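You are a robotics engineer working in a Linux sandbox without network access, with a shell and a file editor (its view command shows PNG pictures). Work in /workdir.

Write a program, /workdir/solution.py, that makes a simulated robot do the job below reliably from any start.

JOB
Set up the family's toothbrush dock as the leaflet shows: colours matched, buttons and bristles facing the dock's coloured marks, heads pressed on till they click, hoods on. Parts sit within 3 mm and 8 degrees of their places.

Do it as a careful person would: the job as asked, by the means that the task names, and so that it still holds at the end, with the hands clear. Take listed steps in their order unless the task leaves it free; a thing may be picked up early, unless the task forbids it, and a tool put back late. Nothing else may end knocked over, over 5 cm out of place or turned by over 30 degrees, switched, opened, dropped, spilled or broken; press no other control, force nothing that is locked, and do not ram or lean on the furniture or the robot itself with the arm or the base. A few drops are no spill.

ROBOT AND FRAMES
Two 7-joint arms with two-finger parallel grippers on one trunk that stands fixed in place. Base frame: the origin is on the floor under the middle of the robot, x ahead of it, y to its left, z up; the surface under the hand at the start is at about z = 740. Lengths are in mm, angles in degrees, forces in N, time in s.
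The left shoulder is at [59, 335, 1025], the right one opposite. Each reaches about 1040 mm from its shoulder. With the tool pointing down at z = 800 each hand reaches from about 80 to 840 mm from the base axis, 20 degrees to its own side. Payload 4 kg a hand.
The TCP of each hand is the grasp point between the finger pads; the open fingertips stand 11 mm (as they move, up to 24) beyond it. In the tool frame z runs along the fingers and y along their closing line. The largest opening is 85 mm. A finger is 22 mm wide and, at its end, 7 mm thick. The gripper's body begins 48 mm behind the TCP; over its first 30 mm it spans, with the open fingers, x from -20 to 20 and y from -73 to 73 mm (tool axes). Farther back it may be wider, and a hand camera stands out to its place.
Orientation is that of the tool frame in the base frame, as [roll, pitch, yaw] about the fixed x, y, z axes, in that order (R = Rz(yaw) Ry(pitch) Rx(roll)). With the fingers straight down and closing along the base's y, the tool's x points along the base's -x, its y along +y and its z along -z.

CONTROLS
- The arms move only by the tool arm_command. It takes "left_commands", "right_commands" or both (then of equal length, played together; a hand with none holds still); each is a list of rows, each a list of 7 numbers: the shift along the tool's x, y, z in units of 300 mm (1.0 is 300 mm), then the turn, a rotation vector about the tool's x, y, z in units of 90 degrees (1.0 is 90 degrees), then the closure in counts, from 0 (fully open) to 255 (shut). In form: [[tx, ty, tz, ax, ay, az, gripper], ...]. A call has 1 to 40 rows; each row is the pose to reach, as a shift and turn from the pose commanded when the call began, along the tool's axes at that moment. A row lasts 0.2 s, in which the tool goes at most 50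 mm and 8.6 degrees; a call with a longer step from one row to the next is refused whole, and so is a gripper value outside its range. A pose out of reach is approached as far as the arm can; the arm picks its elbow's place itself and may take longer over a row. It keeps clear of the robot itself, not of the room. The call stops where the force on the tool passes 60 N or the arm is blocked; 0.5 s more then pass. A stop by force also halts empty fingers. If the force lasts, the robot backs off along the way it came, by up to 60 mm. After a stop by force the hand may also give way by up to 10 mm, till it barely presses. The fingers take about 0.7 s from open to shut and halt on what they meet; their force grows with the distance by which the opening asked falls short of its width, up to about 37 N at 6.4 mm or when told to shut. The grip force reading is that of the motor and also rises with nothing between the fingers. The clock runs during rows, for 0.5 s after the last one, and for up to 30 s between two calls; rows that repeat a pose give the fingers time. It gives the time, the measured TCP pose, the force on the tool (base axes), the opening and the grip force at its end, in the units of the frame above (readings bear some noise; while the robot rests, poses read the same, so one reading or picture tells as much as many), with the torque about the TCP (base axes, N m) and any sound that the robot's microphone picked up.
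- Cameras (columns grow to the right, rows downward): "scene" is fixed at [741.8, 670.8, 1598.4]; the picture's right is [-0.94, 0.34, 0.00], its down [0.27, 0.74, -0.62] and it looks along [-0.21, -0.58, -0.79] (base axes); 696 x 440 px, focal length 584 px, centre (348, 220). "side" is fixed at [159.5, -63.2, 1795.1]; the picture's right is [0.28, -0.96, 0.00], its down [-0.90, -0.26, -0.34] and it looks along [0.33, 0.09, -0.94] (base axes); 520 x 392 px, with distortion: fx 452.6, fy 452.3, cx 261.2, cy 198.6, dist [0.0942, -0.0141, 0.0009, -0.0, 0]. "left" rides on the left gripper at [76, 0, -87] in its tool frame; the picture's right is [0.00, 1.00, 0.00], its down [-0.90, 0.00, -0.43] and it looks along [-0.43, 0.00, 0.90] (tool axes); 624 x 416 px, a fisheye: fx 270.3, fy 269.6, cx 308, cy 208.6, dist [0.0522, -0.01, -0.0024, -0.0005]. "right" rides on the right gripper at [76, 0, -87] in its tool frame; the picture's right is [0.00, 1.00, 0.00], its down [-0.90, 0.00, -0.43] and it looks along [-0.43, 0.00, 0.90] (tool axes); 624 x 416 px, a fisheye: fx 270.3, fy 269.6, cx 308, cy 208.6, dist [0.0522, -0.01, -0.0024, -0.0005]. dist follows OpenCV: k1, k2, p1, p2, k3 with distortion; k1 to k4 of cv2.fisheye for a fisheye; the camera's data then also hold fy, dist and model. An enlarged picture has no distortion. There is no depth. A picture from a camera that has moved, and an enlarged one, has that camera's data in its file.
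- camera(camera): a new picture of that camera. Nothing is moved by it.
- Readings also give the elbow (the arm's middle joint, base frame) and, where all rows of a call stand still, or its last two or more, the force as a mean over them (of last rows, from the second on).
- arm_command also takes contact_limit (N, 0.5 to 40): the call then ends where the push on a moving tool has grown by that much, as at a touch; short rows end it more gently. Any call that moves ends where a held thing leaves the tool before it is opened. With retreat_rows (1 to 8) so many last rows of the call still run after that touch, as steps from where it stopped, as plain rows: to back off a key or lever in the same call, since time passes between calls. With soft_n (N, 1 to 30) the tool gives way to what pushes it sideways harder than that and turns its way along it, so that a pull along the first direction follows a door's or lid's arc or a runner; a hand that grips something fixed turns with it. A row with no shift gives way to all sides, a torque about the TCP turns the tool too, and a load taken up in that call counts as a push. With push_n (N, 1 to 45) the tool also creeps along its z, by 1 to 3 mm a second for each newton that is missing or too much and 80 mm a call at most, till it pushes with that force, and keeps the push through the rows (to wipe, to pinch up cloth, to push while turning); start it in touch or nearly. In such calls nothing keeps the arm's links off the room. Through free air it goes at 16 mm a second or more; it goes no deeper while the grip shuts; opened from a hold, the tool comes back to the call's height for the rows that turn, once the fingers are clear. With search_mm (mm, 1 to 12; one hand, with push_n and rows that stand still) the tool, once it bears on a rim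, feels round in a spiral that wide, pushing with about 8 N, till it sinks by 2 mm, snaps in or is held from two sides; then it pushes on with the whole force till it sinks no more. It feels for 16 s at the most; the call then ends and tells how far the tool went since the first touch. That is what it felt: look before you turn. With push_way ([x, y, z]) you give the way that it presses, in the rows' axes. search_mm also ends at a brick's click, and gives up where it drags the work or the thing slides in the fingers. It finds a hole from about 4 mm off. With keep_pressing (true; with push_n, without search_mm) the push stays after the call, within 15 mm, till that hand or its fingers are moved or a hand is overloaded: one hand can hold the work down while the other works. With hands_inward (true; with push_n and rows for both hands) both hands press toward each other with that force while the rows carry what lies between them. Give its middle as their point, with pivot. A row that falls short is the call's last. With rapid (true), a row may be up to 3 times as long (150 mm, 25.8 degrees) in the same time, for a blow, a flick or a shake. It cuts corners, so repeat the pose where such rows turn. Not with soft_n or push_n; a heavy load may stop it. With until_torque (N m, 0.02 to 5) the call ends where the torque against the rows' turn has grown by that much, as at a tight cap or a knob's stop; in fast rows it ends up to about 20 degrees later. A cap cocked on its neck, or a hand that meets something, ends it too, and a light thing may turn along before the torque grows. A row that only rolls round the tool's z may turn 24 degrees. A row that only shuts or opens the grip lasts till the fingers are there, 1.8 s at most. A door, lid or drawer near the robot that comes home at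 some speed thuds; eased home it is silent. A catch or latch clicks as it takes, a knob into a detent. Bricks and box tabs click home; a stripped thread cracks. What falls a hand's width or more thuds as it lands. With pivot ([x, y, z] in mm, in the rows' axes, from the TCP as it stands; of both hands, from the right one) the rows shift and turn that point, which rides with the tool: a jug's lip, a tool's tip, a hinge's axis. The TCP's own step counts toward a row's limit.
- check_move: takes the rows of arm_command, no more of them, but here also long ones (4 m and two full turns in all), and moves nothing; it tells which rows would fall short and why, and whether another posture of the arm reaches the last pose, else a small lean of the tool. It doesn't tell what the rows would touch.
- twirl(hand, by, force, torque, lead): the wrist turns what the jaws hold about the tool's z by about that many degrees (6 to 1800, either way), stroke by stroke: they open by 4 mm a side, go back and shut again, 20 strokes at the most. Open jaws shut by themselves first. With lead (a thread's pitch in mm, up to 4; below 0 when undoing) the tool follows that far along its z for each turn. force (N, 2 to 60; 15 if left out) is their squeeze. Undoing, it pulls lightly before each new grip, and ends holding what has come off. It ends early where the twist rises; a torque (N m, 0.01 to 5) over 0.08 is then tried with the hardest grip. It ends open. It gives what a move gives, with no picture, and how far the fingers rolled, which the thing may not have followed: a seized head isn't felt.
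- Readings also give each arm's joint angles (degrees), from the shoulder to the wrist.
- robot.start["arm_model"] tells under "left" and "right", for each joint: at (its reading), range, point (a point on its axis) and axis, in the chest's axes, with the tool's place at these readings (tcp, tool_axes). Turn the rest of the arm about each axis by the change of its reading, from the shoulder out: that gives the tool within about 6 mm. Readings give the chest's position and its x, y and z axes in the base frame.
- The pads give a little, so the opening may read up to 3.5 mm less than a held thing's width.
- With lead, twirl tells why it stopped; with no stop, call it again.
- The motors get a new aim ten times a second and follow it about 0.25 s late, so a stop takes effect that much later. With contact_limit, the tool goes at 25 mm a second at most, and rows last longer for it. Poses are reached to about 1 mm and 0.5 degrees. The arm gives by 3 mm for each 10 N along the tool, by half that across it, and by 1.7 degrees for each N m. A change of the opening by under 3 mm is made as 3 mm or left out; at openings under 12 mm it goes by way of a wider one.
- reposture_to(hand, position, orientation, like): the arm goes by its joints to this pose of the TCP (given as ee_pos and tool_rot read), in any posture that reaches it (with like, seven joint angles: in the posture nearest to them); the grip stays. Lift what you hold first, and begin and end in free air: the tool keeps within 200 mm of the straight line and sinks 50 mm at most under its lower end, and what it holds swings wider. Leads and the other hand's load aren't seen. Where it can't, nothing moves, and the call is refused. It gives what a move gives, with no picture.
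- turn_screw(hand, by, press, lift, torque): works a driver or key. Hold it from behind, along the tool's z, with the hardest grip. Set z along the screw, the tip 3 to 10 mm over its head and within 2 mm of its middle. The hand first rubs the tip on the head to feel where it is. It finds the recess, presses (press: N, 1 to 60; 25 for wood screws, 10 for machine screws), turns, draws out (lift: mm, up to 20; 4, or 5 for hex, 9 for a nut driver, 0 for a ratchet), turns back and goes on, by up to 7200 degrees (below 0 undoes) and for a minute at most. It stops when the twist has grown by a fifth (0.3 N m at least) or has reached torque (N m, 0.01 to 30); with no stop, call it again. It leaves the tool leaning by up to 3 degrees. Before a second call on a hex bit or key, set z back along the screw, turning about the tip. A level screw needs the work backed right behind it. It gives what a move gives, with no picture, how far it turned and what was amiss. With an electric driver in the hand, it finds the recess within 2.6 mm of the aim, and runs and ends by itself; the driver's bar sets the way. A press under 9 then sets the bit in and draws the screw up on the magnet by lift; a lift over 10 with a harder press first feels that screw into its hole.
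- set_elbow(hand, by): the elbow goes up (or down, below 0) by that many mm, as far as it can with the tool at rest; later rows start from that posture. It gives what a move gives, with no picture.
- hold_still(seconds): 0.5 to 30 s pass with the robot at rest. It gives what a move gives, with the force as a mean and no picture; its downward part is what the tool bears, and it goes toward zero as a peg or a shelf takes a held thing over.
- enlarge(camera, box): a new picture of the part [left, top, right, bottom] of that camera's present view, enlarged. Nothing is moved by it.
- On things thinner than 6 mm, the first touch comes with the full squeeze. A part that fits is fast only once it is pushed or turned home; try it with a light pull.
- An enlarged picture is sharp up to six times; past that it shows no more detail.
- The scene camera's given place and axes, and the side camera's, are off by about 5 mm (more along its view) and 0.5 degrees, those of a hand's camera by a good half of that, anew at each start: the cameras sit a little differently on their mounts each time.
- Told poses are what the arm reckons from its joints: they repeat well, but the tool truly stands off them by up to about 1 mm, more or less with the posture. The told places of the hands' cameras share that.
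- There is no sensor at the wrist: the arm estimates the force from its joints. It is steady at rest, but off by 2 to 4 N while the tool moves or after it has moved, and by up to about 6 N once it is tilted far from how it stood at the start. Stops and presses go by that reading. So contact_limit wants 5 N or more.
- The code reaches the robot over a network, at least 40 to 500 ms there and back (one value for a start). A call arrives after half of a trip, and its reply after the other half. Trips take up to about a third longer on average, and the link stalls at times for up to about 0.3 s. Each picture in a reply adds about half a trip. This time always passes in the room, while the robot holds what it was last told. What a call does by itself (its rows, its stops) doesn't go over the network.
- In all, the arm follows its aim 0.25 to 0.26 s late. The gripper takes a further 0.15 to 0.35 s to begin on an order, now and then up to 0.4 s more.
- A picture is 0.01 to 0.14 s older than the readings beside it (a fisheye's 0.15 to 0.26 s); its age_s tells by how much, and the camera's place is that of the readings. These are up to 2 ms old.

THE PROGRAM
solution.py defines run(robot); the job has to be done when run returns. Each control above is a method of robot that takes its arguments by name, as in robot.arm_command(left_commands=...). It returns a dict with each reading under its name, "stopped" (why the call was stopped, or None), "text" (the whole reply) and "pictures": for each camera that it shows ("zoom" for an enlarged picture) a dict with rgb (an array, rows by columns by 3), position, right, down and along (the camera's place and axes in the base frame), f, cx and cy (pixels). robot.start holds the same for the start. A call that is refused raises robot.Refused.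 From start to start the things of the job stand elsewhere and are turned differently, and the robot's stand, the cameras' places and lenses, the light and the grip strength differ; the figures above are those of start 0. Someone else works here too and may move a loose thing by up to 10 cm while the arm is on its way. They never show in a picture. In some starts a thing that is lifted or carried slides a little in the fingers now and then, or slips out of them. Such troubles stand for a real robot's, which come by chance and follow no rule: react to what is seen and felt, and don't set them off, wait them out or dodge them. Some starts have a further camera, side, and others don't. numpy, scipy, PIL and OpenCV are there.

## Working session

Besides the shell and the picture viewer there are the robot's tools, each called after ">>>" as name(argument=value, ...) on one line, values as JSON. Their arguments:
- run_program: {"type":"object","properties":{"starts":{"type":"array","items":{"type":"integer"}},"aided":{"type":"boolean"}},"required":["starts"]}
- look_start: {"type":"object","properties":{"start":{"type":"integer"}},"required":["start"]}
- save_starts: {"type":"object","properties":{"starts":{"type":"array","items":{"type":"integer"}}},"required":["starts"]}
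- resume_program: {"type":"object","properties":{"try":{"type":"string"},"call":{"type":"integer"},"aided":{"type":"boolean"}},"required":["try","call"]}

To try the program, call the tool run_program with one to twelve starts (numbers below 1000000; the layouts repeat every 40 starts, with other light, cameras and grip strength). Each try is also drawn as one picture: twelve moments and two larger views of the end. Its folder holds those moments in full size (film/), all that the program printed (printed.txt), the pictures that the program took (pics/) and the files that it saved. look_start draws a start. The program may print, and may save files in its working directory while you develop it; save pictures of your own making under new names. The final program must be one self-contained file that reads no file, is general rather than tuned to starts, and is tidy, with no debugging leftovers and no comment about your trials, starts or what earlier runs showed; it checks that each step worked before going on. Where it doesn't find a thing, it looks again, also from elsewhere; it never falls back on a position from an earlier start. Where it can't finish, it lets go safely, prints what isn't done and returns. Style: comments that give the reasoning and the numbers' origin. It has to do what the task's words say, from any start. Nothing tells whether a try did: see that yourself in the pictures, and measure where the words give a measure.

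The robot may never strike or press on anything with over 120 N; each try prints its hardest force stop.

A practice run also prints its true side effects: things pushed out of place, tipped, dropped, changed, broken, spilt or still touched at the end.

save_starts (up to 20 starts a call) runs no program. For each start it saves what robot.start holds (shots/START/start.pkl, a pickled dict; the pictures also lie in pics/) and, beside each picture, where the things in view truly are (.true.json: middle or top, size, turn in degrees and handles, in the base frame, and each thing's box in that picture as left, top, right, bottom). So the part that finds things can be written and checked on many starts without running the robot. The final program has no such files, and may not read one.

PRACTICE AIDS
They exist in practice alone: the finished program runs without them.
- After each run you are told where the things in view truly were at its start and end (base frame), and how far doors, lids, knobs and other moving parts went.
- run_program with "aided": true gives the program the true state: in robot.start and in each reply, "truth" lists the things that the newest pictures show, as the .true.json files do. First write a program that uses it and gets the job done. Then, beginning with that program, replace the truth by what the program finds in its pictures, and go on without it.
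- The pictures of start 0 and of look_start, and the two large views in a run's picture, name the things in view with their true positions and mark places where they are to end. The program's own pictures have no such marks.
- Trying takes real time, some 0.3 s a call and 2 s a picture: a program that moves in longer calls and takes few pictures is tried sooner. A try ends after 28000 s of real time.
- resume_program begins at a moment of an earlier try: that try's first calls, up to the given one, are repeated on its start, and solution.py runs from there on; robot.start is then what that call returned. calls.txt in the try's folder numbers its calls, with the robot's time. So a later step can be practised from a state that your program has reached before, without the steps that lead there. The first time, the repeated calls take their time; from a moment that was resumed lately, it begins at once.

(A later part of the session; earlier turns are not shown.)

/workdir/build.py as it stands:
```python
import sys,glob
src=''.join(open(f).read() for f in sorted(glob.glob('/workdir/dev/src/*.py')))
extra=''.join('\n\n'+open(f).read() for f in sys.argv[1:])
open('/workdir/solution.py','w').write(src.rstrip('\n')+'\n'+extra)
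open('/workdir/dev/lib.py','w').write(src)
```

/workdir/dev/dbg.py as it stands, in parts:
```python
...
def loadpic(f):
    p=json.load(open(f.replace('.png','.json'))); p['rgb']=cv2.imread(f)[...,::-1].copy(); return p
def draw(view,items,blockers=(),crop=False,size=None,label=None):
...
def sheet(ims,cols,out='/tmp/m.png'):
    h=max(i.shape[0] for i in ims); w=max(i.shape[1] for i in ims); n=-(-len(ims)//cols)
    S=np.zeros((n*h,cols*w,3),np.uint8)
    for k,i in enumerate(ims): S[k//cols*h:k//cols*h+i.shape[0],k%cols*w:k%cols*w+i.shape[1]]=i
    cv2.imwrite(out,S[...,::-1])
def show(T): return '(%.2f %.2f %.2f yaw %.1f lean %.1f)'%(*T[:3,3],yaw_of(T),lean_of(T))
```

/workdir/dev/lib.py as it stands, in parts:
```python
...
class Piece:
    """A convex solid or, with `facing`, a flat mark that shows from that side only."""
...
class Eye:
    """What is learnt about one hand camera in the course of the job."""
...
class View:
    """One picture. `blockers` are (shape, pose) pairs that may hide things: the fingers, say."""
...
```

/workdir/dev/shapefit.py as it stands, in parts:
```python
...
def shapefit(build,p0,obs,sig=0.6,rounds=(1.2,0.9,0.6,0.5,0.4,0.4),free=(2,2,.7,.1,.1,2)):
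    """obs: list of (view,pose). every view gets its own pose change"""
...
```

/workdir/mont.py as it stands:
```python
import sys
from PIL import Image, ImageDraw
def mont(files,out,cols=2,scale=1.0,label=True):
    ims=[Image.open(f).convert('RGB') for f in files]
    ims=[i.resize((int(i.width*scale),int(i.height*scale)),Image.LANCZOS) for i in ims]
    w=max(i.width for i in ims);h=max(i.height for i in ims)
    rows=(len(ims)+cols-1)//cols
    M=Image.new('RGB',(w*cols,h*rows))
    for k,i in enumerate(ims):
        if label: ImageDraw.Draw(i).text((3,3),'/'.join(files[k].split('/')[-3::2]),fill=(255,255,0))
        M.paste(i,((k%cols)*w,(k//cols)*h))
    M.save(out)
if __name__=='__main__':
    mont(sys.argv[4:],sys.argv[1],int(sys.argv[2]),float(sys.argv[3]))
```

```bash
cd /workdir && cat dev/src/60_job.py dev/debug.py
```

```text
# ---------------------------------------------------------------------------------------------
# The job
# ---------------------------------------------------------------------------------------------

# (x, y, z, tilt) of the left hand for the survey; together with the right's they cover the table.
SURVEY_POSES = ((450, 390, 1060, 10), (420, 110, 1060, 10), (640, 110, 1090, 28), (640, 390, 1090, 28))
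ON_TABLE = (3, 3, 0.6, 0.1, 0.1, 8)  # the spread of a standing thing's pose
SEEN = 0.55  # the least support at which a fit counts as having found its thing


def grid_of(*lines):
    return [np.array(point, float) for point in itertools.product(*lines)]


def on_axis(T, *heights):
    return apply(T, np.outer(heights, UP))


class Job:
    def __init__(self, robot):
        self.robot = robot
        self.arms = [Arm(robot, "right"), Arm(robot, "left")]
        self.room = Room()
        self.parts = []
        self.dock = self.rack = self.leaflet = None
        self.colours = {}  # socket x: colour

    # ----- moving ------------------------------------------------------------------------------

    def route(self, arm, end, start=None, margin=22, without=()):
        points = hand_points(round(max(arm.opening, arm.asked_opening)))
        if arm.load:
            points = np.vstack([points, apply(arm.held, arm.load.points)])
        return self.room.route(arm, arm.aim if start is None else start, end, points, margin,
                               [arm.load, *without])

    def travel(self, arm, end, margin=22, without=()):
        for other in self.arms:
            if other is not arm and gap(other.pose, other.park)[0] > 10:
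                other.go(self.route(other, other.park))
        arm.go(self.route(arm, end, margin=margin, without=without))

    def look_from(self, arms, points, cameras, attitudes=None):
        """Brings the camera that can do it best to one of the (price, place) pairs."""
        found = [(self.room.vantage(arm, points, cameras, attitudes), arm) for arm in arms]
        found = [(best[0] + (gap(arm.pose, arm.park)[0] < 10), best[1], arm) for best, arm in found if best]
        if not found:
            raise Setback("no place to look from")
        _, T, arm = min(found, key=lambda entry: entry[0])
        self.travel(arm, T)
        return arm

    def blockers(self, T, without):
        return [(body.shape, body.pose) for body in self.room.bodies
                if body not in without and gap(body.pose, T)[0] < 260 and not getattr(body, "lost", False)]

    # ----- finding -----------------------------------------------------------------------------

    def survey(self):
        views = []
        for arm in self.arms:
            mine = []
            for x, y, z, tilt in SURVEY_POSES:
                self.travel(arm, pose((x, y * arm.sign, z), tool_axes(0, tilt)))
                mine.append(arm.look())
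            # Most of what lies ahead of the robot is bare table.
            middle = np.array(grid_of(range(380, 700, 10), range(-400, 400, 10), [TABLE_Z]))
            arm.eye.table_tint = np.median(np.vstack([
                tint_of(sample(view.smooth(1), at)[sample(view.open_pixels(), at) > 0.99])
                for view, at in ((view, view.pixels(middle)) for view in mine)]), axis=0)
            views += mine
        return views

    def calibrate(self, arm):
        """Finds how the camera really sits, from the dock seen with the hand turned several ways."""
        middle = apply(self.dock.pose, [(-50, 0, 34), (50, 0, 34)])
        cameras = [(np.linalg.norm(step) / 120, middle.mean(axis=0) + step) for step in
                   grid_of(range(-300, 101, 50), range(-250, 251, 50), (290, 340))]
        views = []
        for azimuths, tilts in (((-90, -75, -60), (0, 15)), ((-15, 0, 15), (40, 50)),
                                ((60, 75, 90), (0, 15)), ((135, 150, -135, -150), (-10, 0, 10))):
            attitudes = list(itertools.product(arm.sign * np.array(azimuths), tilts))
            with contextlib.suppress(Setback):
                self.look_from([arm], middle, cameras, attitudes)
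                views.append(arm.zoom(apply(self.dock.pose, [(-165, 0, 34), (165, 0, 34)]), 15))
        fits = []
        for half_turn in 0, 180:
            guess = self.dock.pose @ upright((0, 0, 0), half_turn)
            fits.append(fit(DOCK, search(DOCK, guess, views, 10, (-2, 0, 2)), views, ON_TABLE, reach=6))
        guess = max(fits, key=lambda result: result.support).pose
        result = fit(DOCK, upright((*guess[:2, 3], TABLE_Z), yaw_of(guess)), views, (5, 5, 0.4, 0.1, 0.1, 3),
                     eye=arm.eye, reach=6)
        if len(views) < 2 or result.support < SEEN:
            raise Setback("the dock isn't where the survey put it")
        self.dock.pose = upright((*result.pose[:2, 3], TABLE_Z), yaw_of(result.pose))
        return views

    def read_marks(self, views):
        """Gives each socket the colour of the dot before it."""
        tints = []
        for x in SOCKETS_X:
            dot = apply(self.dock.pose, circle(3, (x, -28, 34), 8))
            tints.append(np.median([tint_of(sample(view.smooth(1), at)) - view.eye.table_tint for view in views
                                    for at in view.pixels(dot) if view.covers(at)], axis=0))
        order = min(itertools.permutations(COLOURS),
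                    key=lambda names: np.linalg.norm(np.array(tints) - [TINTS[n] for n in names], axis=1).sum())
        self.colours = dict(zip(SOCKETS_X, order))

    def take_stock(self):
        views = self.survey()
        survey = Survey(views)
        dock, leaflet = survey.slab("white", 34, 165, 40), survey.leaflet()
        if dock is None:
            raise Setback("no dock in sight")
        self.dock, self.leaflet = Body(DOCK, dock), Body(LEAFLET, leaflet)
        self.room.set_table(survey.table())
        self.room.bodies = [self.dock, self.leaflet]
        self.list_parts(survey)
        self.read_marks([view for arm in self.arms[::-1] for view in self.calibrate(arm)])
        self.list_parts(Survey(views))

    def list_parts(self, survey):
        rack = survey.slab("wood", 16, 100, 23)
        self.rack = Body(RACK, rack)
        free = self.room.table & ~footprint(self.dock.pose, 168, 43) & ~footprint(rack, 103, 26)
        free &= ~footprint(self.leaflet.pose @ pose((0, 100, 0)), 216, 105)
        parts = [Part(HEADS, None, rack @ pose((x, 0, 16))) for x in PEGS_X]
        for kind in HANDLES, RINGS:
            for names in ("teal",), ("yellow",), ("red", "pink"):
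                found = survey.posts(names[0], len(names), free) if kind is HANDLES \
                    else survey.spots(names[0], 6, 9, len(names), free)
                found.sort(key=lambda T: survey.lightness(T, 40 if kind is HANDLES else 6))
                parts += [Part(kind, name, T) for name, T in zip(names, found)]
            for part in parts:
                free &= ~near(part.pose, 20)
        parts += [Part(HOODS, None, T) for T in survey.spots("purple", 16, 11, 4, free)]
        parts += [Part(BEAKERS, None, T) for T in survey.cups(1, free)]
        self.parts = parts
        self.room.bodies = [self.dock, self.leaflet, self.rack, *parts]

    def measure(self, part, views, reach):
        """Fits a loose part to the views and stores its pose. Returns how far it was off."""
        kind, blockers = part.kind, self.blockers(part.pose, [part, self.rack])
        turns = [0]
        if reach > 5 and kind.faces:
            turns = np.arange(0, 180, 10) if kind is HOODS else (-20, -10, 0, 10, 20, 160, 170, 180, 190, 200)
        guess = search(part.shape, part.pose, views[-1:], reach, turns, blockers)
        results = [fit(part.shape, guess @ upright((0, 0, 0), turn), views, ON_TABLE, blockers)
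                   for turn in ((0, 90) if len(turns) > 1 and kind is HOODS else (0,))]
        result = max(results, key=lambda result: result.support)
        if result.support < SEEN:
            part.lose(part.pose)
            raise Setback(f"the {part} isn't where it was")
        found = upright(result.pose[:3, 3], yaw_of(result.pose if kind.faces else part.pose))
        off, part.pose = gap(found, part.pose), found
        return off

    def read_button(self, handle):
        """Looks at the handle from one side after another till its panel is seen nearly face on."""
        points = on_axis(handle.pose, 40, 169)
        side = 180.0 if handle.socket is None else yaw_of(handle.pose) - 90  # most face the robot
        for _ in range(5):
            cameras = [((turn / 30) ** 2 + abs(out - 150) / 60, points[1] + spin([0, 0, side + turn]) @ (out, 0, up))
                       for turn, out, up in grid_of((-50, -25, 0, 25, 50), (110, 150, 190), (150, 200))]
            arm = self.look_from(self.arms, points, cameras)
            view = arm.zoom(on_axis(handle.pose, 0, 169), 25)
            self.measure(handle, [view], 16)
            blockers = self.blockers(handle.pose, [handle])
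            turn = panel_yaw(handle.colour, handle.pose, view, blockers)
            if turn is None:
                side += 120
                continue
            result = fit(handle.shape + PANEL, handle.pose @ upright((0, 0, 0), turn), [view], ON_TABLE, blockers)
            handle.pose = upright(result.pose[:3, 3], yaw_of(result.pose))
            side = yaw_of(handle.pose) - 90
            if unit((view.pose[:3, 3] - points[1]) * (1, 1, 0)) @ handle.pose[:3, :3] @ FRONT > 0.55:
                handle.yaw_known = True
                return
        raise Setback(f"the button of the {handle} wasn't seen")

    # ----- taking and placing ------------------------------------------------------------------

    def peek(self, arm, T, points, side):
        """A pose near T, turned like it, in which the fingers and their load don't hide the points."""
        hand = hand_points(round(max(arm.opening, arm.asked_opening)))
        screens = [(finger_shape(max(arm.opening, arm.asked_opening)) + HAND_BODY[:1], np.eye(4))]
        if arm.load:
            hand = np.vstack([hand, apply(arm.held, arm.load.points)])
            screens.append((arm.load.shape, arm.held))
        ground, frame, found = self.room.ground(10, [arm.load]), spin([0, 0, attitude(T)[0]]), []
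        for back, aside, up in grid_of(range(-15, 91, 15), (0, 20), (0, 20)):
            P = shifted(T, frame @ (-back, side * aside, up))
            P = shifted(P, max(lift(ground, P, hand), 0) * UP)
            local = apply(inverse(P), points)
            hidden = np.any([piece.entry(apply(inverse(S), CAMERA[:3, 3]), apply(inverse(S), local), 2.5) < 1
                             for shape, S in screens for piece in solids(shape)], axis=0)
            price = 10 * hidden.mean() + gap(P, T)[0] / 60 + 0.3 * arm.strain(P) - abs(side) * aside / 30
            found.append((price, P))
        return min(found, key=lambda entry: entry[0])[1]

    def take(self, plan):
        """Picks the part up. Returns False, with nothing touched, if it stands other than planned."""
        arm, part = plan.arm, plan.part
        tool, width = part.grasp(plan.face, plan.tilt)
        top = part.points[part.points[:, 2] > part.kind.height - 75]
        arm.asked_opening = min(width + plan.spare, 85)
        self.travel(arm, self.peek(arm, shifted(tool, 45 * UP), apply(part.pose, top), 0))
        views = [arm.zoom(apply(part.pose, top), 16)]
        shift, turn = self.measure(part, views, 14)
        if part.kind is HANDLES and shift > 5:
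            part.yaw_known = False
        if shift > 5 or turn > 7:
            return False
        tool, width = part.grasp(plan.face, plan.tilt)
        clear = max(lift(self.room.ground(4), tool, hand_points(round(width / 2))), 25)
        arm.go(self.route(arm, shifted(tool, clear * UP), margin=4) + [shifted(tool, clear * UP)])
        for _ in range(3):
            if arm.feel([tool], step=5)["stopped"] and gap(arm.pose, tool)[0] > 2.5:
                raise Setback(f"the fingers met something on their way to the {part}")
            self.measure(part, views + [arm.zoom(apply(part.pose, top), 8)], 4)
            tool, width = part.grasp(plan.face, plan.tilt)
            if gap(arm.pose, tool)[0] < 1.6:
                break
        held = inverse(arm.pose) @ part.pose
        arm.grip(width - part.kind.squeeze)
        if abs(arm.opening - width) > 2.2:
            arm.grip(width + plan.spare)
            raise Setback(f"the fingers didn't close on the {part} as they should")
        # Closing draws the part to the middle and squares its faces to the pads.
        point = apply(held, (0, plan.face[1], part.kind.grip_z))
        ideal = inverse(tool) @ part.pose
        held = pose(point * (1, 0, 1), ideal[:3, :3] if part.kind.faces else held[:3, :3]) \
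            @ pose((0, -plan.face[1], -part.kind.grip_z))
        arm.load, arm.held, part.gripped_at, part.socket = part, held, arm.opening, None
        arm.move([shifted(arm.aim, (part.kind.entry + 5) * UP)], step=10, rest=0)
        arm.check_load()
        return True

    def measure_load(self, arm):
        """Where the load sits in the fingers now; it may have slid since the last look."""
        part = arm.load
        view = arm.zoom(apply(arm.pose @ arm.held, part.points), 7)
        tool = view.told @ inverse(CAMERA)
        guess = tool @ arm.held
        frame = pose(on_axis(guess, part.kind.grip_z)[0], tool_axes(attitude(tool)[0], 0))
        result = fit(part.shape, guess, [view], (1, 0.8, 0.3, 0.4, 0.7, 1), frame=frame)
        arm.held = inverse(tool) @ result.pose
        return result.support

    def stack(self, x):
        return [part for part in self.parts if part.socket == x]

    def seat_of(self, kind, x):
        return self.dock.pose @ pose(np.add(kind.seat, (x, 0, 0)))

    def measure_seat(self, arm, x, goal):
        """Looks at what takes the load. Returns `goal` as moved by what is seen there."""
        part, stack = arm.load, self.stack(x)
        above = shifted(goal, (part.kind.entry + 12) * UP) @ inverse(arm.held)
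        if not stack:
            self.travel(arm, shifted(above, 15 * UP), without=[self.dock])
            view = arm.zoom(apply(self.dock.pose, (x, 0, 34)), 85)
            blockers = self.blockers(goal, [part, self.dock]) + [(part.shape, arm.pose @ arm.held)]
            guess = search(DOCK, self.dock.pose, [view], 8, blockers=blockers)
            frame = guess @ pose((x, 0, 34))
            result = fit(DOCK, guess, [view], (3, 3, 0.6, 0.1, 0.1, 1), blockers, frame=frame)
            if result.support < SEEN:
                raise Setback("the dock isn't where it was")
            was, self.dock.pose = self.dock.pose, upright(result.pose[:3, 3], yaw_of(result.pose))
            return shifted(self.dock.pose @ inverse(was) @ goal,
                           apply(result.pose, (x, 0, 34)) - apply(self.dock.pose, (x, 0, 34)))
        top = max(stack, key=lambda below: below.pose[2, 3])
        base = upright(min(stack, key=lambda below: below.pose[2, 3]).pose[:3, 3], yaw_of(top.pose))
        shape = [piece for below in stack for piece in moved(below.shape, inverse(base) @ below.pose)]
        points = np.vstack([apply(below.pose, below.points) for below in stack])
        points = points[points[:, 2] > points[:, 2].max() - 45]
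        views = []
        for side in 1, -1:
            self.travel(arm, self.peek(arm, above, points, side), margin=9 if views else 22)
            views.append(arm.zoom(points, 10))
            views[-1].blockers.append((part.shape, arm.pose @ arm.held))
        blockers = self.blockers(base, [part, *stack])
        guess = search(shape, base, views, 7, blockers=blockers)
        result = fit(shape, guess, views, (1.2, 1.2, 0.8, 0.6, 0.6, 3), blockers)
        if result.support < 0.4:
            raise Setback("the dock isn't where it was")
        found = result.pose @ inverse(base) @ goal
        mouth = on_axis(found, part.kind.entry)[0]
        turned = yaw_of(found) + yaw_of(top.pose) - yaw_of(self.dock.pose) if part.kind is HOODS else yaw_of(goal)
        return upright(mouth - part.kind.entry * UP, turned)

    def put(self, arm, x, goal):
        """Sets the load into its seat at socket x and lets go."""
        part, kind = arm.load, arm.load.kind
        for attempt in range(6):
            seat = self.measure_seat(arm, x, goal)
            self.measure_load(arm)
            tool = seat @ inverse(arm.held)
            above = shifted(tool, (kind.entry + 6) * UP)
            self.travel(arm, shifted(above, 8 * UP), margin=4)
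            arm.go([above])
            arm.feel([above, shifted(tool, -2 * UP)])
            arm.check_load()
            if kind is HEADS and arm.pose[2, 3] - tool[2, 3] < kind.entry - 9:
                if self.press(arm, tool):
                    break
            elif arm.pose[2, 3] - tool[2, 3] < 3:
                break
            arm.go([shifted(arm.aim, (above[2, 3] + 5 - arm.aim[2, 3]) * UP)])
        else:
            raise Setback(f"the {part} won't go on")
        self.let_go(arm, seat)
        part.socket = x

    def press(self, arm, tool):
        """Pushes a head down till it clicks."""
        # The arm gives twice as much along the tool as across it; this way the force stays plumb.
        way = -UP + tool[:3, 2] * (tool[:3, 2] @ -UP)
        way /= -way[2]
        for limit in 22, 40:
            reply = arm.feel([shifted(arm.aim, 45 * way)], limit, step=2.5)
            if reply.get("heard"):
                return True
        return False

    def let_go(self, arm, T):
        part, arm.load = arm.load, None
        part.pose = T
        arm.grip(part.gripped_at + 10)
        rise = lift(self.room.ground(6), arm.aim, hand_points(round(arm.opening / 2)))
        arm.move([shifted(arm.aim, np.clip(rise, 25, 70) * UP)], step=12)

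    def set_down(self, arm, spot):
        """Stands the load on the table."""
        self.travel(arm, shifted(spot, 30 * UP) @ inverse(arm.held))
        self.measure_load(arm)
        tool = spot @ inverse(arm.held)
        arm.go([shifted(tool, 10 * UP)])
        arm.feel([shifted(tool, -3 * UP)], step=2)
        arm.check_load()
        self.let_go(arm, spot)

    def feasible(self, plans):
        """The first of the plans that the arm itself finds in reach all along."""
        for plan in plans[:12]:
            arm, part = plan.arm, plan.part
            tool, width = part.grasp(plan.face, plan.tilt)
            held = inverse(tool) @ part.pose
            hand = hand_points(round(width + plan.spare))
            with contextlib.suppress(Setback):
                path = self.room.route(arm, arm.aim, tool, hand)[::2] + [tool] + self.room.route(
                    arm, tool, plan.goal @ inverse(held), np.vstack([hand, apply(held, part.points)]), without=[part])
                if arm.can_follow(path):
                    return plan
        return None

    def fill(self, kind, x):
        """One go at getting a part of this kind into its place at socket x."""
        colour = self.colours[x] if kind in (HANDLES, RINGS) else None
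        parts = [part for part in self.parts
                 if part.kind is kind and part.colour == colour and part.socket is None and not part.lost]
        if not parts:
            raise Setback(f"no {kind.name} in sight")
        if not parts[0].yaw_known:
            self.read_button(parts[0])
        goal, stack = self.seat_of(kind, x), self.stack(x)
        picks = {part: self.room.picks(self.arms, part) for part in parts}
        plans = sorted((plan for part in parts for plan in self.room.plans(part, picks[part], goal, kind.period, stack)),
                       key=lambda plan: plan.cost)
        plan = self.feasible([plan for plan in plans if plan.cost < 9])
        if plan:
            if self.take(plan):
                self.put(plan.arm, x, plan.goal)
            return
        part = min(parts, key=lambda part: min([pick[0] for pick in picks[part]], default=np.inf))
        plan = self.feasible(self.room.relays(self.arms, part, picks[part], goal, stack))
        if not plan:
            raise Setback(f"no way to bring the {part} to the dock")
        if self.take(plan):
            self.set_down(plan.arm, plan.goal)

    def work(self):
        self.take_stock()
        for kind in STEPS:
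            # The far end first: a hand that leans in from the robot's side then passes over less.
            sockets = [WELL_X] if kind is BEAKERS else sorted(SOCKETS_X, key=lambda x: -min(
                np.linalg.norm(self.seat_of(kind, x)[:2, 3] - arm.shoulder[:2]) for arm in self.arms))
            for x in sockets:
                for _ in range(8):
                    if any(part.kind is kind for part in self.stack(x)):
                        break
                    self.fill(kind, x)
        for arm in self.arms:
            arm.go(self.route(arm, arm.park))


def run(robot):
    Job(robot).work()
# ======== debug hooks (dev builds only) ========
import pickle, time, traceback, os
np.set_printoptions(precision=2, suppress=True, linewidth=220)
_LOG = open('log.txt', 'w'); _N = [0]; _T0 = time.time(); _JOB = [None]; _CALLS = [0]; _TRUTH = [None]
def log(*a): print(*a, file=_LOG, flush=True)
def _s(T): return '(%.1f %.1f %.1f yaw %.1f lean %.1f)' % (*T[:3, 3], yaw_of(T), lean_of(T))
def _t(T): return '(%.1f %.1f %.1f az %.0f t %.0f)' % (*T[:3, 3], *attitude(T))
def _draw(view, shape, T, blockers, label):
    l = Outline(shape, T, view, blockers, count=150); k = 400 / max(view.rgb.shape[:2])
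    im = np.zeros((400, 400, 3), np.uint8); r = cv2.resize(view.rgb, None, fx=k, fy=k, interpolation=cv2.INTER_AREA); im[:r.shape[0], :r.shape[1]] = r[:400, :400]
    if len(l.points):
        w = max(0.5 * l.scale, 2.5); m, q = l.edges(view, w)
        for p, mm, qq in zip(l.pixels, m, q):
            cv2.circle(im, tuple(np.int32(np.round(((p + .5) * k - .5) * 16))), 12, (0, 255, 0) if qq > 0.4 and abs(mm) < 0.6 * w else (255, 0, 0), -1, cv2.LINE_AA, 4)
    cv2.putText(im, label, (3, 13), 0, 0.45, (255, 255, 0), 1, cv2.LINE_AA)
    return im
_fit = fit
def fit(shape, guess, views, spread, blockers=(), **k):
    r = _fit(shape, guess, views, spread, blockers, **k); _N[0] += 1
    who = [f.name for f in traceback.extract_stack() if not f.name.startswith('<')][-2]
    log(f'    fit{_N[0]} {who} {_s(guess)} -> {_s(r.pose)} s={r.support:.2f}' + (f' mount {k["eye"].mount[:3,3]} {spin_vector(k["eye"].mount[:3,:3])}' if k.get('eye') else ''))
    for i, v in enumerate(views[-2:]):
        cv2.imwrite(f'f{_N[0]:03d}_{i}.jpg', _draw(v, shape, r.pose, blockers, f'{_N[0]} {who} {r.support:.2f}')[..., ::-1], [1, 88])
    pickle.dump(dict(who=who, shape=[(p.corners, p.paint, p.facing) for p in shape], guess=guess, pose=r.pose, spread=spread, k={a: b for a, b in k.items() if a != 'eye'},
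                     blockers=[([(p.corners, p.paint, p.facing) for p in s], T) for s, T in blockers],
                     views=[dict(n=v.n, told=v.told, mount=v.eye.mount, tint=v.eye.table_tint, blockers=[([(p.corners, p.paint, p.facing) for p in s], T) for s, T in v.blockers]) for v in views]), _PK); _PK.flush()
    return r
_PK = open('fits.pkl', 'wb')
_vi = View.__init__
def _vinit(self, picture, *a, **k):
    _vi(self, picture, *a, **k); self.n = tuple(picture['position']) + (picture['f'], picture['cx'], picture['cy'])
View.__init__ = _vinit
def _wrap(cls, name, before=None, after=None):
    f = getattr(cls, name)
    def g(self, *a, **k):
        if before: log(before(self, *a, **k))
        r = f(self, *a, **k)
        if after:
            t = after(self, r, *a, **k)
            if t: log(t)
        return r
    setattr(cls, name, g)
def _after_move(s, r, path, **k):
    who = [f.name for f in traceback.extract_stack() if f.name not in ('g', 'go', 'feel', 'travel', '_after_move')][-1]
    e = (s.pose[:3, 3] - path[-1][:3, 3]) if len(path) else ''
    return f'      #{_CALLS[0]} {s.side[0]} {who} {_t(s.pose)} e{e} w{s.opening} F{s.force} J{s.joints.round().astype(int)}' + (f' STOP {r["stopped"][:60]}' if r['stopped'] else '') + (f' HEARD {r["heard"]}' if r.get('heard') else '')
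_wrap(Arm, 'move', after=_after_move)
_wrap(Arm, 'can_follow', after=lambda s, r, *a: None if r else f'   check failed {s.side}: {_LAST[0]["text"][:200]}')
_wrap(Job, 'fill', before=lambda s, k, x: f'FILL {k.name} {x} call {_CALLS[0]} real {time.time()-_T0:.0f}')
_wrap(Job, 'take', before=lambda s, p: f'  TAKE {p.part} {_s(p.part.pose)} {p.arm.side} face {p.face} tilt {p.tilt} spare {p.spare} cost {p.cost:.1f} goal {_s(p.goal)}')
_wrap(Job, 'put', before=lambda s, a, x, g: f'  PUT call {_CALLS[0]}')
_wrap(Job, 'measure_seat', after=lambda s, r, *a: f'   seat {_s(r)}')
_wrap(Job, 'list_parts', after=lambda s, r, *a: 'PARTS ' + '; '.join(f'{p} {p.pose[:2,3]}' for p in s.parts) + f' dock {_s(s.dock.pose)}')
_si = Setback.__init__
def _sinit(self, *a): _si(self, *a); log('!! SETBACK', *a, 'call', _CALLS[0])
Setback.__init__ = _sinit
_LAST = [None]
class _Proxy:
    def __init__(s, r): s._r = r; s.start = r.start; s.Refused = r.Refused
    def __getattr__(s, n):
        def call(**k):
            _CALLS[0] += 1
            try: r = getattr(s._r, n)(**k)
            except Exception as e: log('!! REFUSED', n, e); _LAST[0] = dict(text=str(e)); raise
            _LAST[0] = r
            return r
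        return call
_run = run
def run(robot):
    try: _run(_Proxy(robot))
    except Exception: log(traceback.format_exc()); print(traceback.format_exc()[-600:])
    log('END calls', _CALLS[0], 'real', round(time.time() - _T0))
```

```bash
cd /workdir && python3 build.py dev/debug.py; ls runs | tail -5
```

```text
010_start17
010_start2
010_start5
010_start6
010_start7
```

>>> run_program(starts=[0])

```text
start 0: the program ran to its end; ended at 144 s after 44 calls; force stops 0; side effects: none; picture: runs/011_start0/film.png
truly, at the start (base frame, mm): toothbrush dock middle [569.0, 56.0, 757.0], turned -90.0 degrees; rinsing beaker middle [606.0, -204.0, 780.0], turned -8.0 degrees; teal toothbrush handle middle [608.0, 408.0, 825.0], turned -39.0 degrees; teal collar ring middle [430.0, 80.0, 744.0], turned 89.0 degrees; bristle hood middle [697.0, 112.0, 754.0], turned 159.0 degrees; pink toothbrush handle middle [473.0, 458.0, 825.0], turned -162.0 degrees; pink collar ring middle [431.0, 399.0, 744.0], turned 122.0 degrees; bristle hood middle [376.0, 62.0, 754.0], turned -71.0 degrees; yellow toothbrush handle middle [481.0, 201.0, 825.0], turned -47.0 degrees; yellow collar ring middle [426.0, 188.0, 744.0], turned 1.0 degrees; bristle hood middle [474.0, 23.0, 754.0], turned 162.0 degrees; red toothbrush handle middle [528.0, 354.0, 825.0], turned -134.0 degrees; red collar ring middle [455.0, -33.0, 744.0], turned 20.0 degrees; bristle hood middle [403.0, 120.0, 754.0], turned 55.0 degrees; toothbrush head middle [490.0, -211.0, 793.0], turned -109.0 degrees; toothbrush head middle [474.0, -258.0, 793.0], turned -109.0 degrees
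truly, at the end (base frame, mm): toothbrush dock middle [569.0, 56.0, 757.0], turned -90.0 degrees; rinsing beaker middle [606.0, -204.0, 780.0], turned -8.0 degrees; teal toothbrush handle middle [608.0, 408.0, 825.0], turned -39.0 degrees; teal collar ring middle [430.0, 80.0, 744.0], turned 89.0 degrees; bristle hood middle [697.0, 112.0, 754.0], turned 159.0 degrees; pink toothbrush handle middle [473.0, 458.0, 825.0], turned -162.0 degrees; pink collar ring middle [431.0, 399.0, 744.0], turned 122.0 degrees; bristle hood middle [376.0, 62.0, 754.0], turned -71.0 degrees; yellow toothbrush handle middle [481.0, 201.0, 825.0], turned -47.0 degrees; yellow collar ring middle [426.0, 188.0, 744.0], turned 1.0 degrees; bristle hood middle [474.0, 23.0, 754.0], turned 162.0 degrees; red toothbrush handle middle [528.0, 354.0, 825.0], turned -134.0 degrees; red collar ring middle [455.0, -33.0, 744.0], turned 20.0 degrees; bristle hood middle [403.0, 120.0, 754.0], turned 55.0 degrees; toothbrush head middle [490.0, -211.0, 793.0], turned -109.0 degrees; toothbrush head middle [474.0, -258.0, 793.0], turned -109.0 degrees
~~~~~~~~~~~~~^^
  File "solution.py", line 1436, in work
    self.fill(kind, x)
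    ~~~~~~~~~^^^^^^^^^
  File "solution.py", line 1481, in g
    r = f(self, *a, **k)
  File "solution.py", line 1416, in fill
    if self.take(plan):
       ~~~~~~~~~^^^^^^
  File "solution.py", line 1481, in g
    r = f(self, *a, **k)
  File "solution.py", line 1253, in take
    shift, turn = self.measure(part, views, 14)
                  ~~~~~~~~~~~~^^^^^^^^^^^^^^^^^
  File "solution.py", line 1197, in measure
    raise Setback(f"the {part} isn't where it was")
<run_path>.Setback: the beaker isn't where it was
```

```bash
cd /workdir && cat runs/011_start0/log.txt | cut -c1-260; ls runs/011_start0
```

```text
      #2 l survey (400.1 480.5 1030.2 az -0 t -0) e[0.15 0.49 0.16] w85.1 F[-0.9  1.1  1.2] J[-22  10   2  98   0  72  25]
      #4 r survey (449.7 -389.9 1059.9 az 0 t 10) e[-0.3   0.09 -0.1 ] w85.1 F[-2.6 -1.8 -0.9] J[-30   6 -22  99   1  66   8]
      #6 r survey (419.9 -110.6 1059.9 az 0 t 10) e[-0.14 -0.59 -0.06] w85.1 F[-2.1 -0.3  1.5] J[  6  13 -37  93  15  70 -46]
      #8 r survey (640.6 -110.1 1089.7 az -0 t 28) e[ 0.57 -0.11 -0.3 ] w85.1 F[-1.9  1.  -0.6] J[  9  28 -30  72  32  62 -43]
      #10 r survey (639.7 -390.2 1091.4 az -0 t 28) e[-0.28 -0.19  1.42] w85.1 F[-3.7  0.4  0.4] J[-33  22 -37  82  16  52  -5]
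      #12 r survey (399.7 -480.5 1029.3 az 0 t -0) e[-0.26 -0.49 -0.67] w85.1 F[-2.9  1.1  2.6] J[-53  13 -36  97   8  72  15]
      #13 l survey (450.0 389.5 1059.9 az -0 t 10) e[ 0.05 -0.51 -0.14] w85.1 F[-0.2  0.3  1.1] J[-13   5  -3  99  -2  66  11]
      #15 l survey (419.1 110.2 1060.5 az -0 t 10) e[-0.94  0.2   0.47] w85.1 F[1.2 1.8 0.3] J[ 20  11 -19  93  10  69 -41]
      #17 l survey (640.5 110.2 1090.1 az 0 t 28) e[0.47 0.17 0.06] w85.1 F[-0.5  1.2 -0.6] J[ 19  25 -13  73  22  59 -37]
      #19 l survey (640.6 389.7 1090.4 az 0 t 28) e[ 0.57 -0.29  0.37] w85.1 F[-0.8 -0.3  0.6] J[-20  19 -17  83   4  51   3]
PARTS head [ 446.82 -350.33]; head [ 462.27 -302.78]; head [ 477.73 -255.22]; head [ 493.18 -207.67]; teal handle [611. 405.]; yellow handle [482. 192.]; red handle [527. 342.]; pink handle [476. 447.]; teal collar ring [428.  84.]; yellow collar ring [425. 19
      #21 l look_from (529.9 123.3 976.0 az -60 t -0) e[-1.07  0.47 -0.98] w85.1 F[-0.5  0.9  1.2] J[  6  34 -30  77  18  73  23]
      #23 l look_from (516.2 6.8 949.4 az 0 t 40) e[-0.51 -0.17  0.92] w85.1 F[ 0.6 -0.1 -0.2] J[ 63  26  16 108  52  29 -92]
      #25 l look_from (531.4 -8.2 977.2 az 60 t -0) e[0.35 0.62 0.18] w85.1 F[-0.6  0.8  1.4] J[ 38  40   6  61  -4  79 -92]
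      #28 l look_from (597.2 52.0 991.4 az -150 t -10) e[ 0.33  0.04 -0.14] w85.1 F[-0.4  2.   0.5] J[ 16  44 -37  59  35  82 102]
    fit1 calibrate (569.5 56.0 740.0 yaw 90.0 lean 0.0) -> (569.4 55.4 738.6 yaw 89.9 lean 0.0) s=0.27
    fit2 calibrate (569.5 56.0 740.0 yaw -90.0 lean 0.0) -> (569.5 58.1 737.0 yaw -90.1 lean 0.1) s=0.49
    fit3 calibrate (569.5 58.1 740.0 yaw -90.1 lean 0.0) -> (569.0 55.3 740.3 yaw -90.1 lean 0.1) s=0.99 mount [ 0.91 -0.54 -4.48] [-0.01  0.23  0.05]
      #31 l look_from (400.9 479.9 1030.4 az -0 t -0) e[ 0.88 -0.13  0.37] w85.1 F[-0.2  0.8  0.5] J[-28  10  -5  98   1  72  23]
      #32 r look_from (531.8 -9.8 977.1 az 60 t -0) e[0.87 0.75 0.13] w85.1 F[-2.4  0.3  1.3] J[ 14  46 -45  62  30  83   6]
      #34 r look_from (516.2 54.7 949.2 az 0 t 41) e[-0.43 -0.61  0.69] w85.1 F[-1.6  0.   1.2] J[  51   32   -7   98   61   43 -100]
      #36 r look_from (480.3 71.2 977.1 az -60 t 0) e[-0.72  0.06  0.07] w85.1 F[-1.9  1.   1. ] J[  37   42  -14   60    9   80 -109]
      #39 r look_from (547.0 9.7 991.6 az 150 t -10) e[ 0.11 -0.58  0.13] w85.1 F[-2.7  1.3  0.6] J[ 17  49 -56  60  49  88  87]
    fit4 calibrate (570.5 55.8 740.0 yaw -90.1 lean 0.0) -> (568.7 57.0 744.6 yaw -90.1 lean 0.0) s=0.43
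    fit5 calibrate (570.5 56.8 740.0 yaw 89.9 lean 0.0) -> (568.7 56.9 744.3 yaw 89.9 lean 0.0) s=0.30
    fit6 calibrate (568.7 57.0 740.0 yaw -90.1 lean 0.0) -> (567.6 56.0 741.1 yaw -90.1 lean 0.1) s=0.99 mount [1.01 1.93 4.9 ] [-0.    0.02 -0.05]
PARTS head [ 443.82 -350.33]; head [ 459.27 -302.78]; head [ 474.73 -255.22]; head [ 490.18 -207.67]; teal handle [608. 402.]; yellow handle [482. 186.]; red handle [527. 339.]; pink handle [476. 444.]; teal collar ring [428.  78.]; yellow collar ring [425. 18
FILL beaker 118.0 call 40 real 69
   check failed right: right hand would fall short: row 22, 23, 24 (row 22: joint 7 at its end (1 is at the shoulder); short by 2.0 mm and 75.0 degrees; another posture of the arm reaches the last pose)
  TAKE beaker (602.0 -204.0 740.0 yaw 0.0 lean 0.0) right face (np.float64(60.0), 0, 55.5) tilt 20 spare 16 cost 0.0 goal (567.4 -62.0 762.0 yaw -75.1 lean 0.0)
      #43 r take (600.3 -207.3 869.8 az 60 t 20) e[ 0.05 -0.22  0.05] w71.3 F[-2.8  0.8  1.8] J[-24  46 -47  93  25  41  34]
    fit7 measure (604.1 -203.3 740.0 yaw 0.0 lean 0.0) -> (604.3 -203.0 740.6 yaw 2.6 lean 0.0) s=0.52
!! SETBACK the beaker isn't where it was call 44
Traceback (most recent call last):
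  File "solution.py", line 1514, in run
    try: _run(_Proxy(robot))
         ~~~~^^^^^^^^^^^^^^^
  File "solution.py", line 1442, in run
    Job(robot).work()
    ~~~~~~~~~~~~~~~^^
  File "solution.py", line 1436, in work
    self.fill(kind, x)
    ~~~~~~~~~^^^^^^^^^
  File "solution.py", line 1481, in g
    r = f(self, *a, **k)
  File "solution.py", line 1416, in fill
    if self.take(plan):
       ~~~~~~~~~^^^^^^
  File "solution.py", line 1481, in g
    r = f(self, *a, **k)
  File "solution.py", line 1253, in take
    shift, turn = self.measure(part, views, 14)
                  ~~~~~~~~~~~~^^^^^^^^^^^^^^^^^
  File "solution.py", line 1197, in measure
    raise Setback(f"the {part} isn't where it was")
<run_path>.Setback: the beaker isn't where it was

END calls 44 real 76
calls.txt
f001_0.jpg
f001_1.jpg
f002_0.jpg
f002_1.jpg
f003_0.jpg
f003_1.jpg
f004_0.jpg
f004_1.jpg
f005_0.jpg
f005_1.jpg
f006_0.jpg
f006_1.jpg
f007_0.jpg
film
film.png
fits.pkl
log.txt
pics
printed.txt
solution.py
```

```bash
cd /workdir && ls runs/011_start0/pics | tail -5; python3 mont.py /tmp/m.png 3 1 runs/011_start0/f003_0.jpg runs/011_start0/f006_1.jpg runs/011_start0/f007_0.jpg; cat dev/dbg.py dev/shapefit.py
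```

```text
051_zoom.png
056_zoom.json
056_zoom.png
061_zoom.json
061_zoom.png
import sys; sys.path.insert(0,'/workdir/dev')
from lib import *
import json,pickle,time,glob
np.set_printoptions(precision=2,suppress=True,linewidth=200)
def loadpic(f):
    p=json.load(open(f.replace('.png','.json'))); p['rgb']=cv2.imread(f)[...,::-1].copy(); return p
def draw(view,items,blockers=(),crop=False,size=None,label=None):
    im=view.rgb.copy(); allp=[]
    k=1
    lines=[Outline(s,T,view,blockers,count=200) for s,T in items]
    pts=np.vstack([l.pixels for l in lines]); off=np.zeros(2)
    if crop and len(pts):
        c=(pts.min(0)+pts.max(0))/2; h=np.ptp(pts,axis=0).max()*0.6+8; off=c-h; k=(size or 400)/(2*h)
        im=cv2.warpAffine(im,np.float32([[k,0,-off[0]*k],[0,k,-off[1]*k]]),(size or 400,size or 400),flags=cv2.INTER_CUBIC)
    elif size:
        k=size/max(im.shape[:2]); im=cv2.warpAffine(cv2.GaussianBlur(im,(0,0),0.6),np.float32([[k,0,0],[0,k,0]]),(size,size))
    for l in lines:
        if not len(l.points): continue
        w=max(0.5*l.scale,2.5); m,q=l.edges(view,w)
        for p,mm,qq in zip(l.pixels,m,q):
            cv2.circle(im,tuple(np.int32(np.round((p-off)*k*16))),12,(0,255,0) if qq>0.4 and abs(mm)<0.6*w else (255,0,0),-1,cv2.LINE_AA,4)
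    if label: cv2.putText(im,label,(3,13),0,0.42,(255,255,0),1,cv2.LINE_AA)
    return im
def sheet(ims,cols,out='/tmp/m.png'):
    h=max(i.shape[0] for i in ims); w=max(i.shape[1] for i in ims); n=-(-len(ims)//cols)
    S=np.zeros((n*h,cols*w,3),np.uint8)
    for k,i in enumerate(ims): S[k//cols*h:k//cols*h+i.shape[0],k%cols*w:k%cols*w+i.shape[1]]=i
    cv2.imwrite(out,S[...,::-1])
def show(T): return '(%.2f %.2f %.2f yaw %.1f lean %.1f)'%(*T[:3,3],yaw_of(T),lean_of(T))
from dbg import *
from scipy.spatial import cKDTree
def shapefit(build,p0,obs,sig=0.6,rounds=(1.2,0.9,0.6,0.5,0.4,0.4),free=(2,2,.7,.1,.1,2)):
    """obs: list of (view,pose). every view gets its own pose change"""
    names=list(p0); p=np.array([p0[k] for k in names],float); pp=p.copy(); obs=[[v,T,np.zeros(6)] for v,T in obs]; n=len(p); free=np.array(free,float)
    for band in rounds:
        shape=build(**dict(zip(names,p))); alts=[build(**dict(zip(names,p+0.1*np.eye(n)[k]))) for k in range(n)]
        N=n+6*len(obs); H=np.zeros((N,N)); g=np.zeros(N); rs=[]
        for j,(v,T,c) in enumerate(obs):
            P=T@nudge(c); l=Outline(shape,P,v,count=700)
            if len(l.points)<20: continue
            w=max(band*l.scale,2.5); m,q=l.edges(v,w); J=np.zeros((len(m),N)); ok=np.ones(len(m),bool)
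            for k,a in enumerate(alts):
                l2=Outline(a,P,v,count=2500); d,i=cKDTree(l2.pixels).query(l.pixels)
                J[:,k]=((l2.pixels[i]-l.pixels)*l2.normals[i]).sum(1)/0.1/l.scale; ok&=(np.abs(J[:,k])<2.5)&((l2.normals[i]*l.normals).sum(1)>0.9)
            for k in range(6): J[:,n+6*j+k]=((v.pixels(apply(T@nudge(c+0.01*np.eye(6)[k]),l.points))-l.pixels)*l.normals).sum(1)/0.01/l.scale
            W=ok*q*np.maximum(1-(m/w)**2,0)**2*40/len(m)/max(0.1,0.4/l.scale)**2; r=m/l.scale
            H+=J.T@(J*W[:,None]); g+=J.T@(W*r); rs.append(np.sqrt((W*r*r).sum()/W.sum()))
        x=np.hstack([p-pp]+[o[2] for o in obs]); S=np.hstack([np.full(n,sig)]+[free]*len(obs))
        d=np.linalg.solve(H+np.diag(S**-2),g-x/S**2); p+=d[:n]
        for j,o in enumerate(obs): o[2]=o[2]+d[n+6*j:n+6*j+6]
    sd=np.sqrt(np.diag(np.linalg.inv(H+np.diag(S**-2))))
    print(' '.join(f'{k}={a:.2f}({s:.2f})' for k,a,s in zip(names,p,sd)),'rms',np.round(np.median(rs),3))
    return build(**dict(zip(names,p))),[(v,T@nudge(c)) for v,T,c in obs]
def head(r0,r1,z1,r2,z2,r3,w,yf,yb,zl,zh,rd,bw,by,bl,bh):
    return [lathe("white", (r0, 0), (r1, z1), (r2, z2)), lathe("white", (r2, z2), (r3, 52)),
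        block("white", (-w, -yf, zl), (w, yb, zh), min(rd,(yf+yb)/2-.05)), block("white", (-bw, -by, bl), (bw, -1, bh), 0.8)]
def hood(a,b,h,rd): return [block("purple", (-a, -b, 0), (a, b, h), rd)]
def ring(r,c0,c1,h,b,zb,colour='red'): return [lathe(colour, (r-c0, 0), (r, c0), (r, h-c1), (r-c1, h)), disc(None, b, (0, 0, zb))]
def handle(r0,z0,r1,r2,z2,r3,z3,r4,z4,r5,z5,z6,r7,z7,z8,pw,py,pl,ph,br,by,bz,colour='yellow'):
    face = [(x, -py, z) for x in (-pw, pw) for z in (pl, ph)]
    return [lathe(colour, (r0-1.5, 0), (r0, z0), (r1, 100), (r2, z2)), lathe("white", (r2, z2), (r3, z3), (r4, z4)),
            lathe("white", (r5, z4), (r5, z5), (3.8, z6)), lathe("steel", (r7, z6), (r7, z7), (1, z8)),
            Piece(face, "white", np.array(FRONT, float)), disc("dark", br, (0, -by, bz), FRONT)]
def beaker(r0,r1,h,ri): return [lathe("beaker", (r0-1.5, 0), (r0, 2), (r1, h-.7), (r1-.5, h)), disc(None, ri, (0, 0, h))]
def dock(a,b,rd,wr,wx,hr,zr,dr,dy):
    return ([block("white", (-a, -b, 0), (a, b, 34), rd), disc(None, wr, (wx, 0, zr))]+ [disc(None, hr, (x, 0, zr)) for x in SOCKETS_X]+ [disc(None, dr, (x, -dy, 34)) for x in SOCKETS_X])
```

View /tmp/m.png

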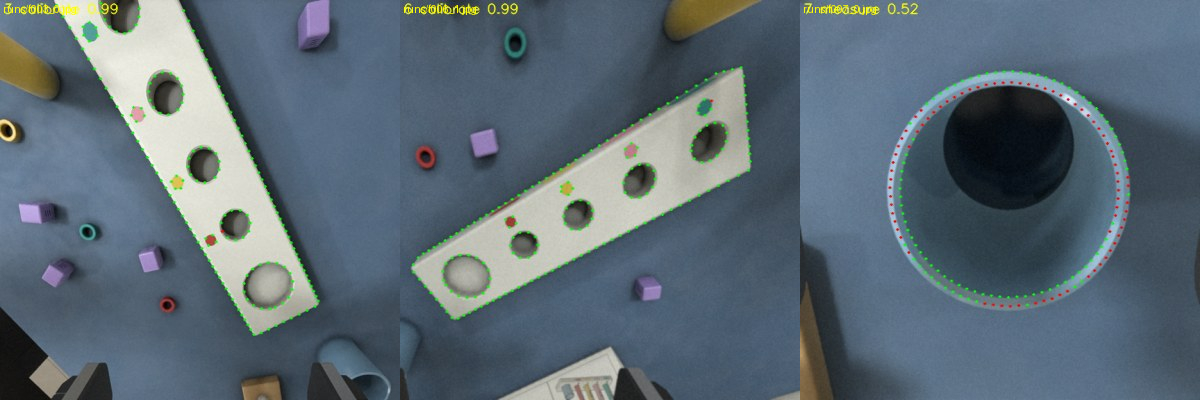

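```bash
cd /workdir && cat > dev/fl.py <<'E'
"""load the fits of a run"""
from dbg import *
import os
def load(run):
    run=glob.glob(f'/workdir/runs/{run}*')[0] if not os.path.isdir(run) else run
    pics={}
    for j in glob.glob(run+'/pics/*.json'):
        if 'true' in j: continue
        p=json.load(open(j)); pics[tuple(np.round(list(p['position'])+[p['f'],p['cx'],p['cy']],2))]=j.replace('.json','.png')
    mk=lambda s:[Piece(*p) for p in s]
    out=[None]; f=open(run+'/fits.pkl','rb')
    while True:
        try: out.append(pickle.load(f))
        except EOFError: break
    def get(i):
        d=dict(out[i]); d['shape']=mk(d['shape']); d['blockers']=[(mk(s),T) for s,T in d['blockers']]; vs=[]
        for v in d['views']:
            e=Eye(); e.mount=v['mount']; e.table_tint=v['tint']
            vs.append(View(loadpic(pics[tuple(np.round(v['n'],2))]),e,[(mk(s),T) for s,T in v['blockers']]))
        d['views']=vs; return d
    get.raw=out
    return get
E
cat > /tmp/b.py <<'E'
import sys; sys.path.insert(0,'/workdir/dev')
from fl import *; from shapefit import *
g=load('011_start0'); d=g(7)
s,o=shapefit(beaker,dict(r0=24,r1=27.75,h=80,ri=25.3),[(d['views'][0],d['pose'])],sig=1.5,rounds=(2,2,1.5,1.2,.9,.6,.5,.4),free=(2,2,.3,.1,.1,2))
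print(show(o[0][1]))
sheet([draw(o[0][0],[(s,o[0][1])],crop=True,size=800)],1)
E
python3 /tmp/b.py; python3 - <<'E'
import json,glob
for f in sorted(glob.glob('/workdir/shots/0/pics/*true.json'))[:1]:
    for t in json.load(open(f)):
        print(t) if 'beaker' in str(t) else None
E
```

```text
r0=23.60(1.20) r1=28.28(0.26) h=80.09(1.39) ri=25.01(0.23) rms 0.064
(603.92 -203.33 740.65 yaw 2.5 lean 0.0)
```

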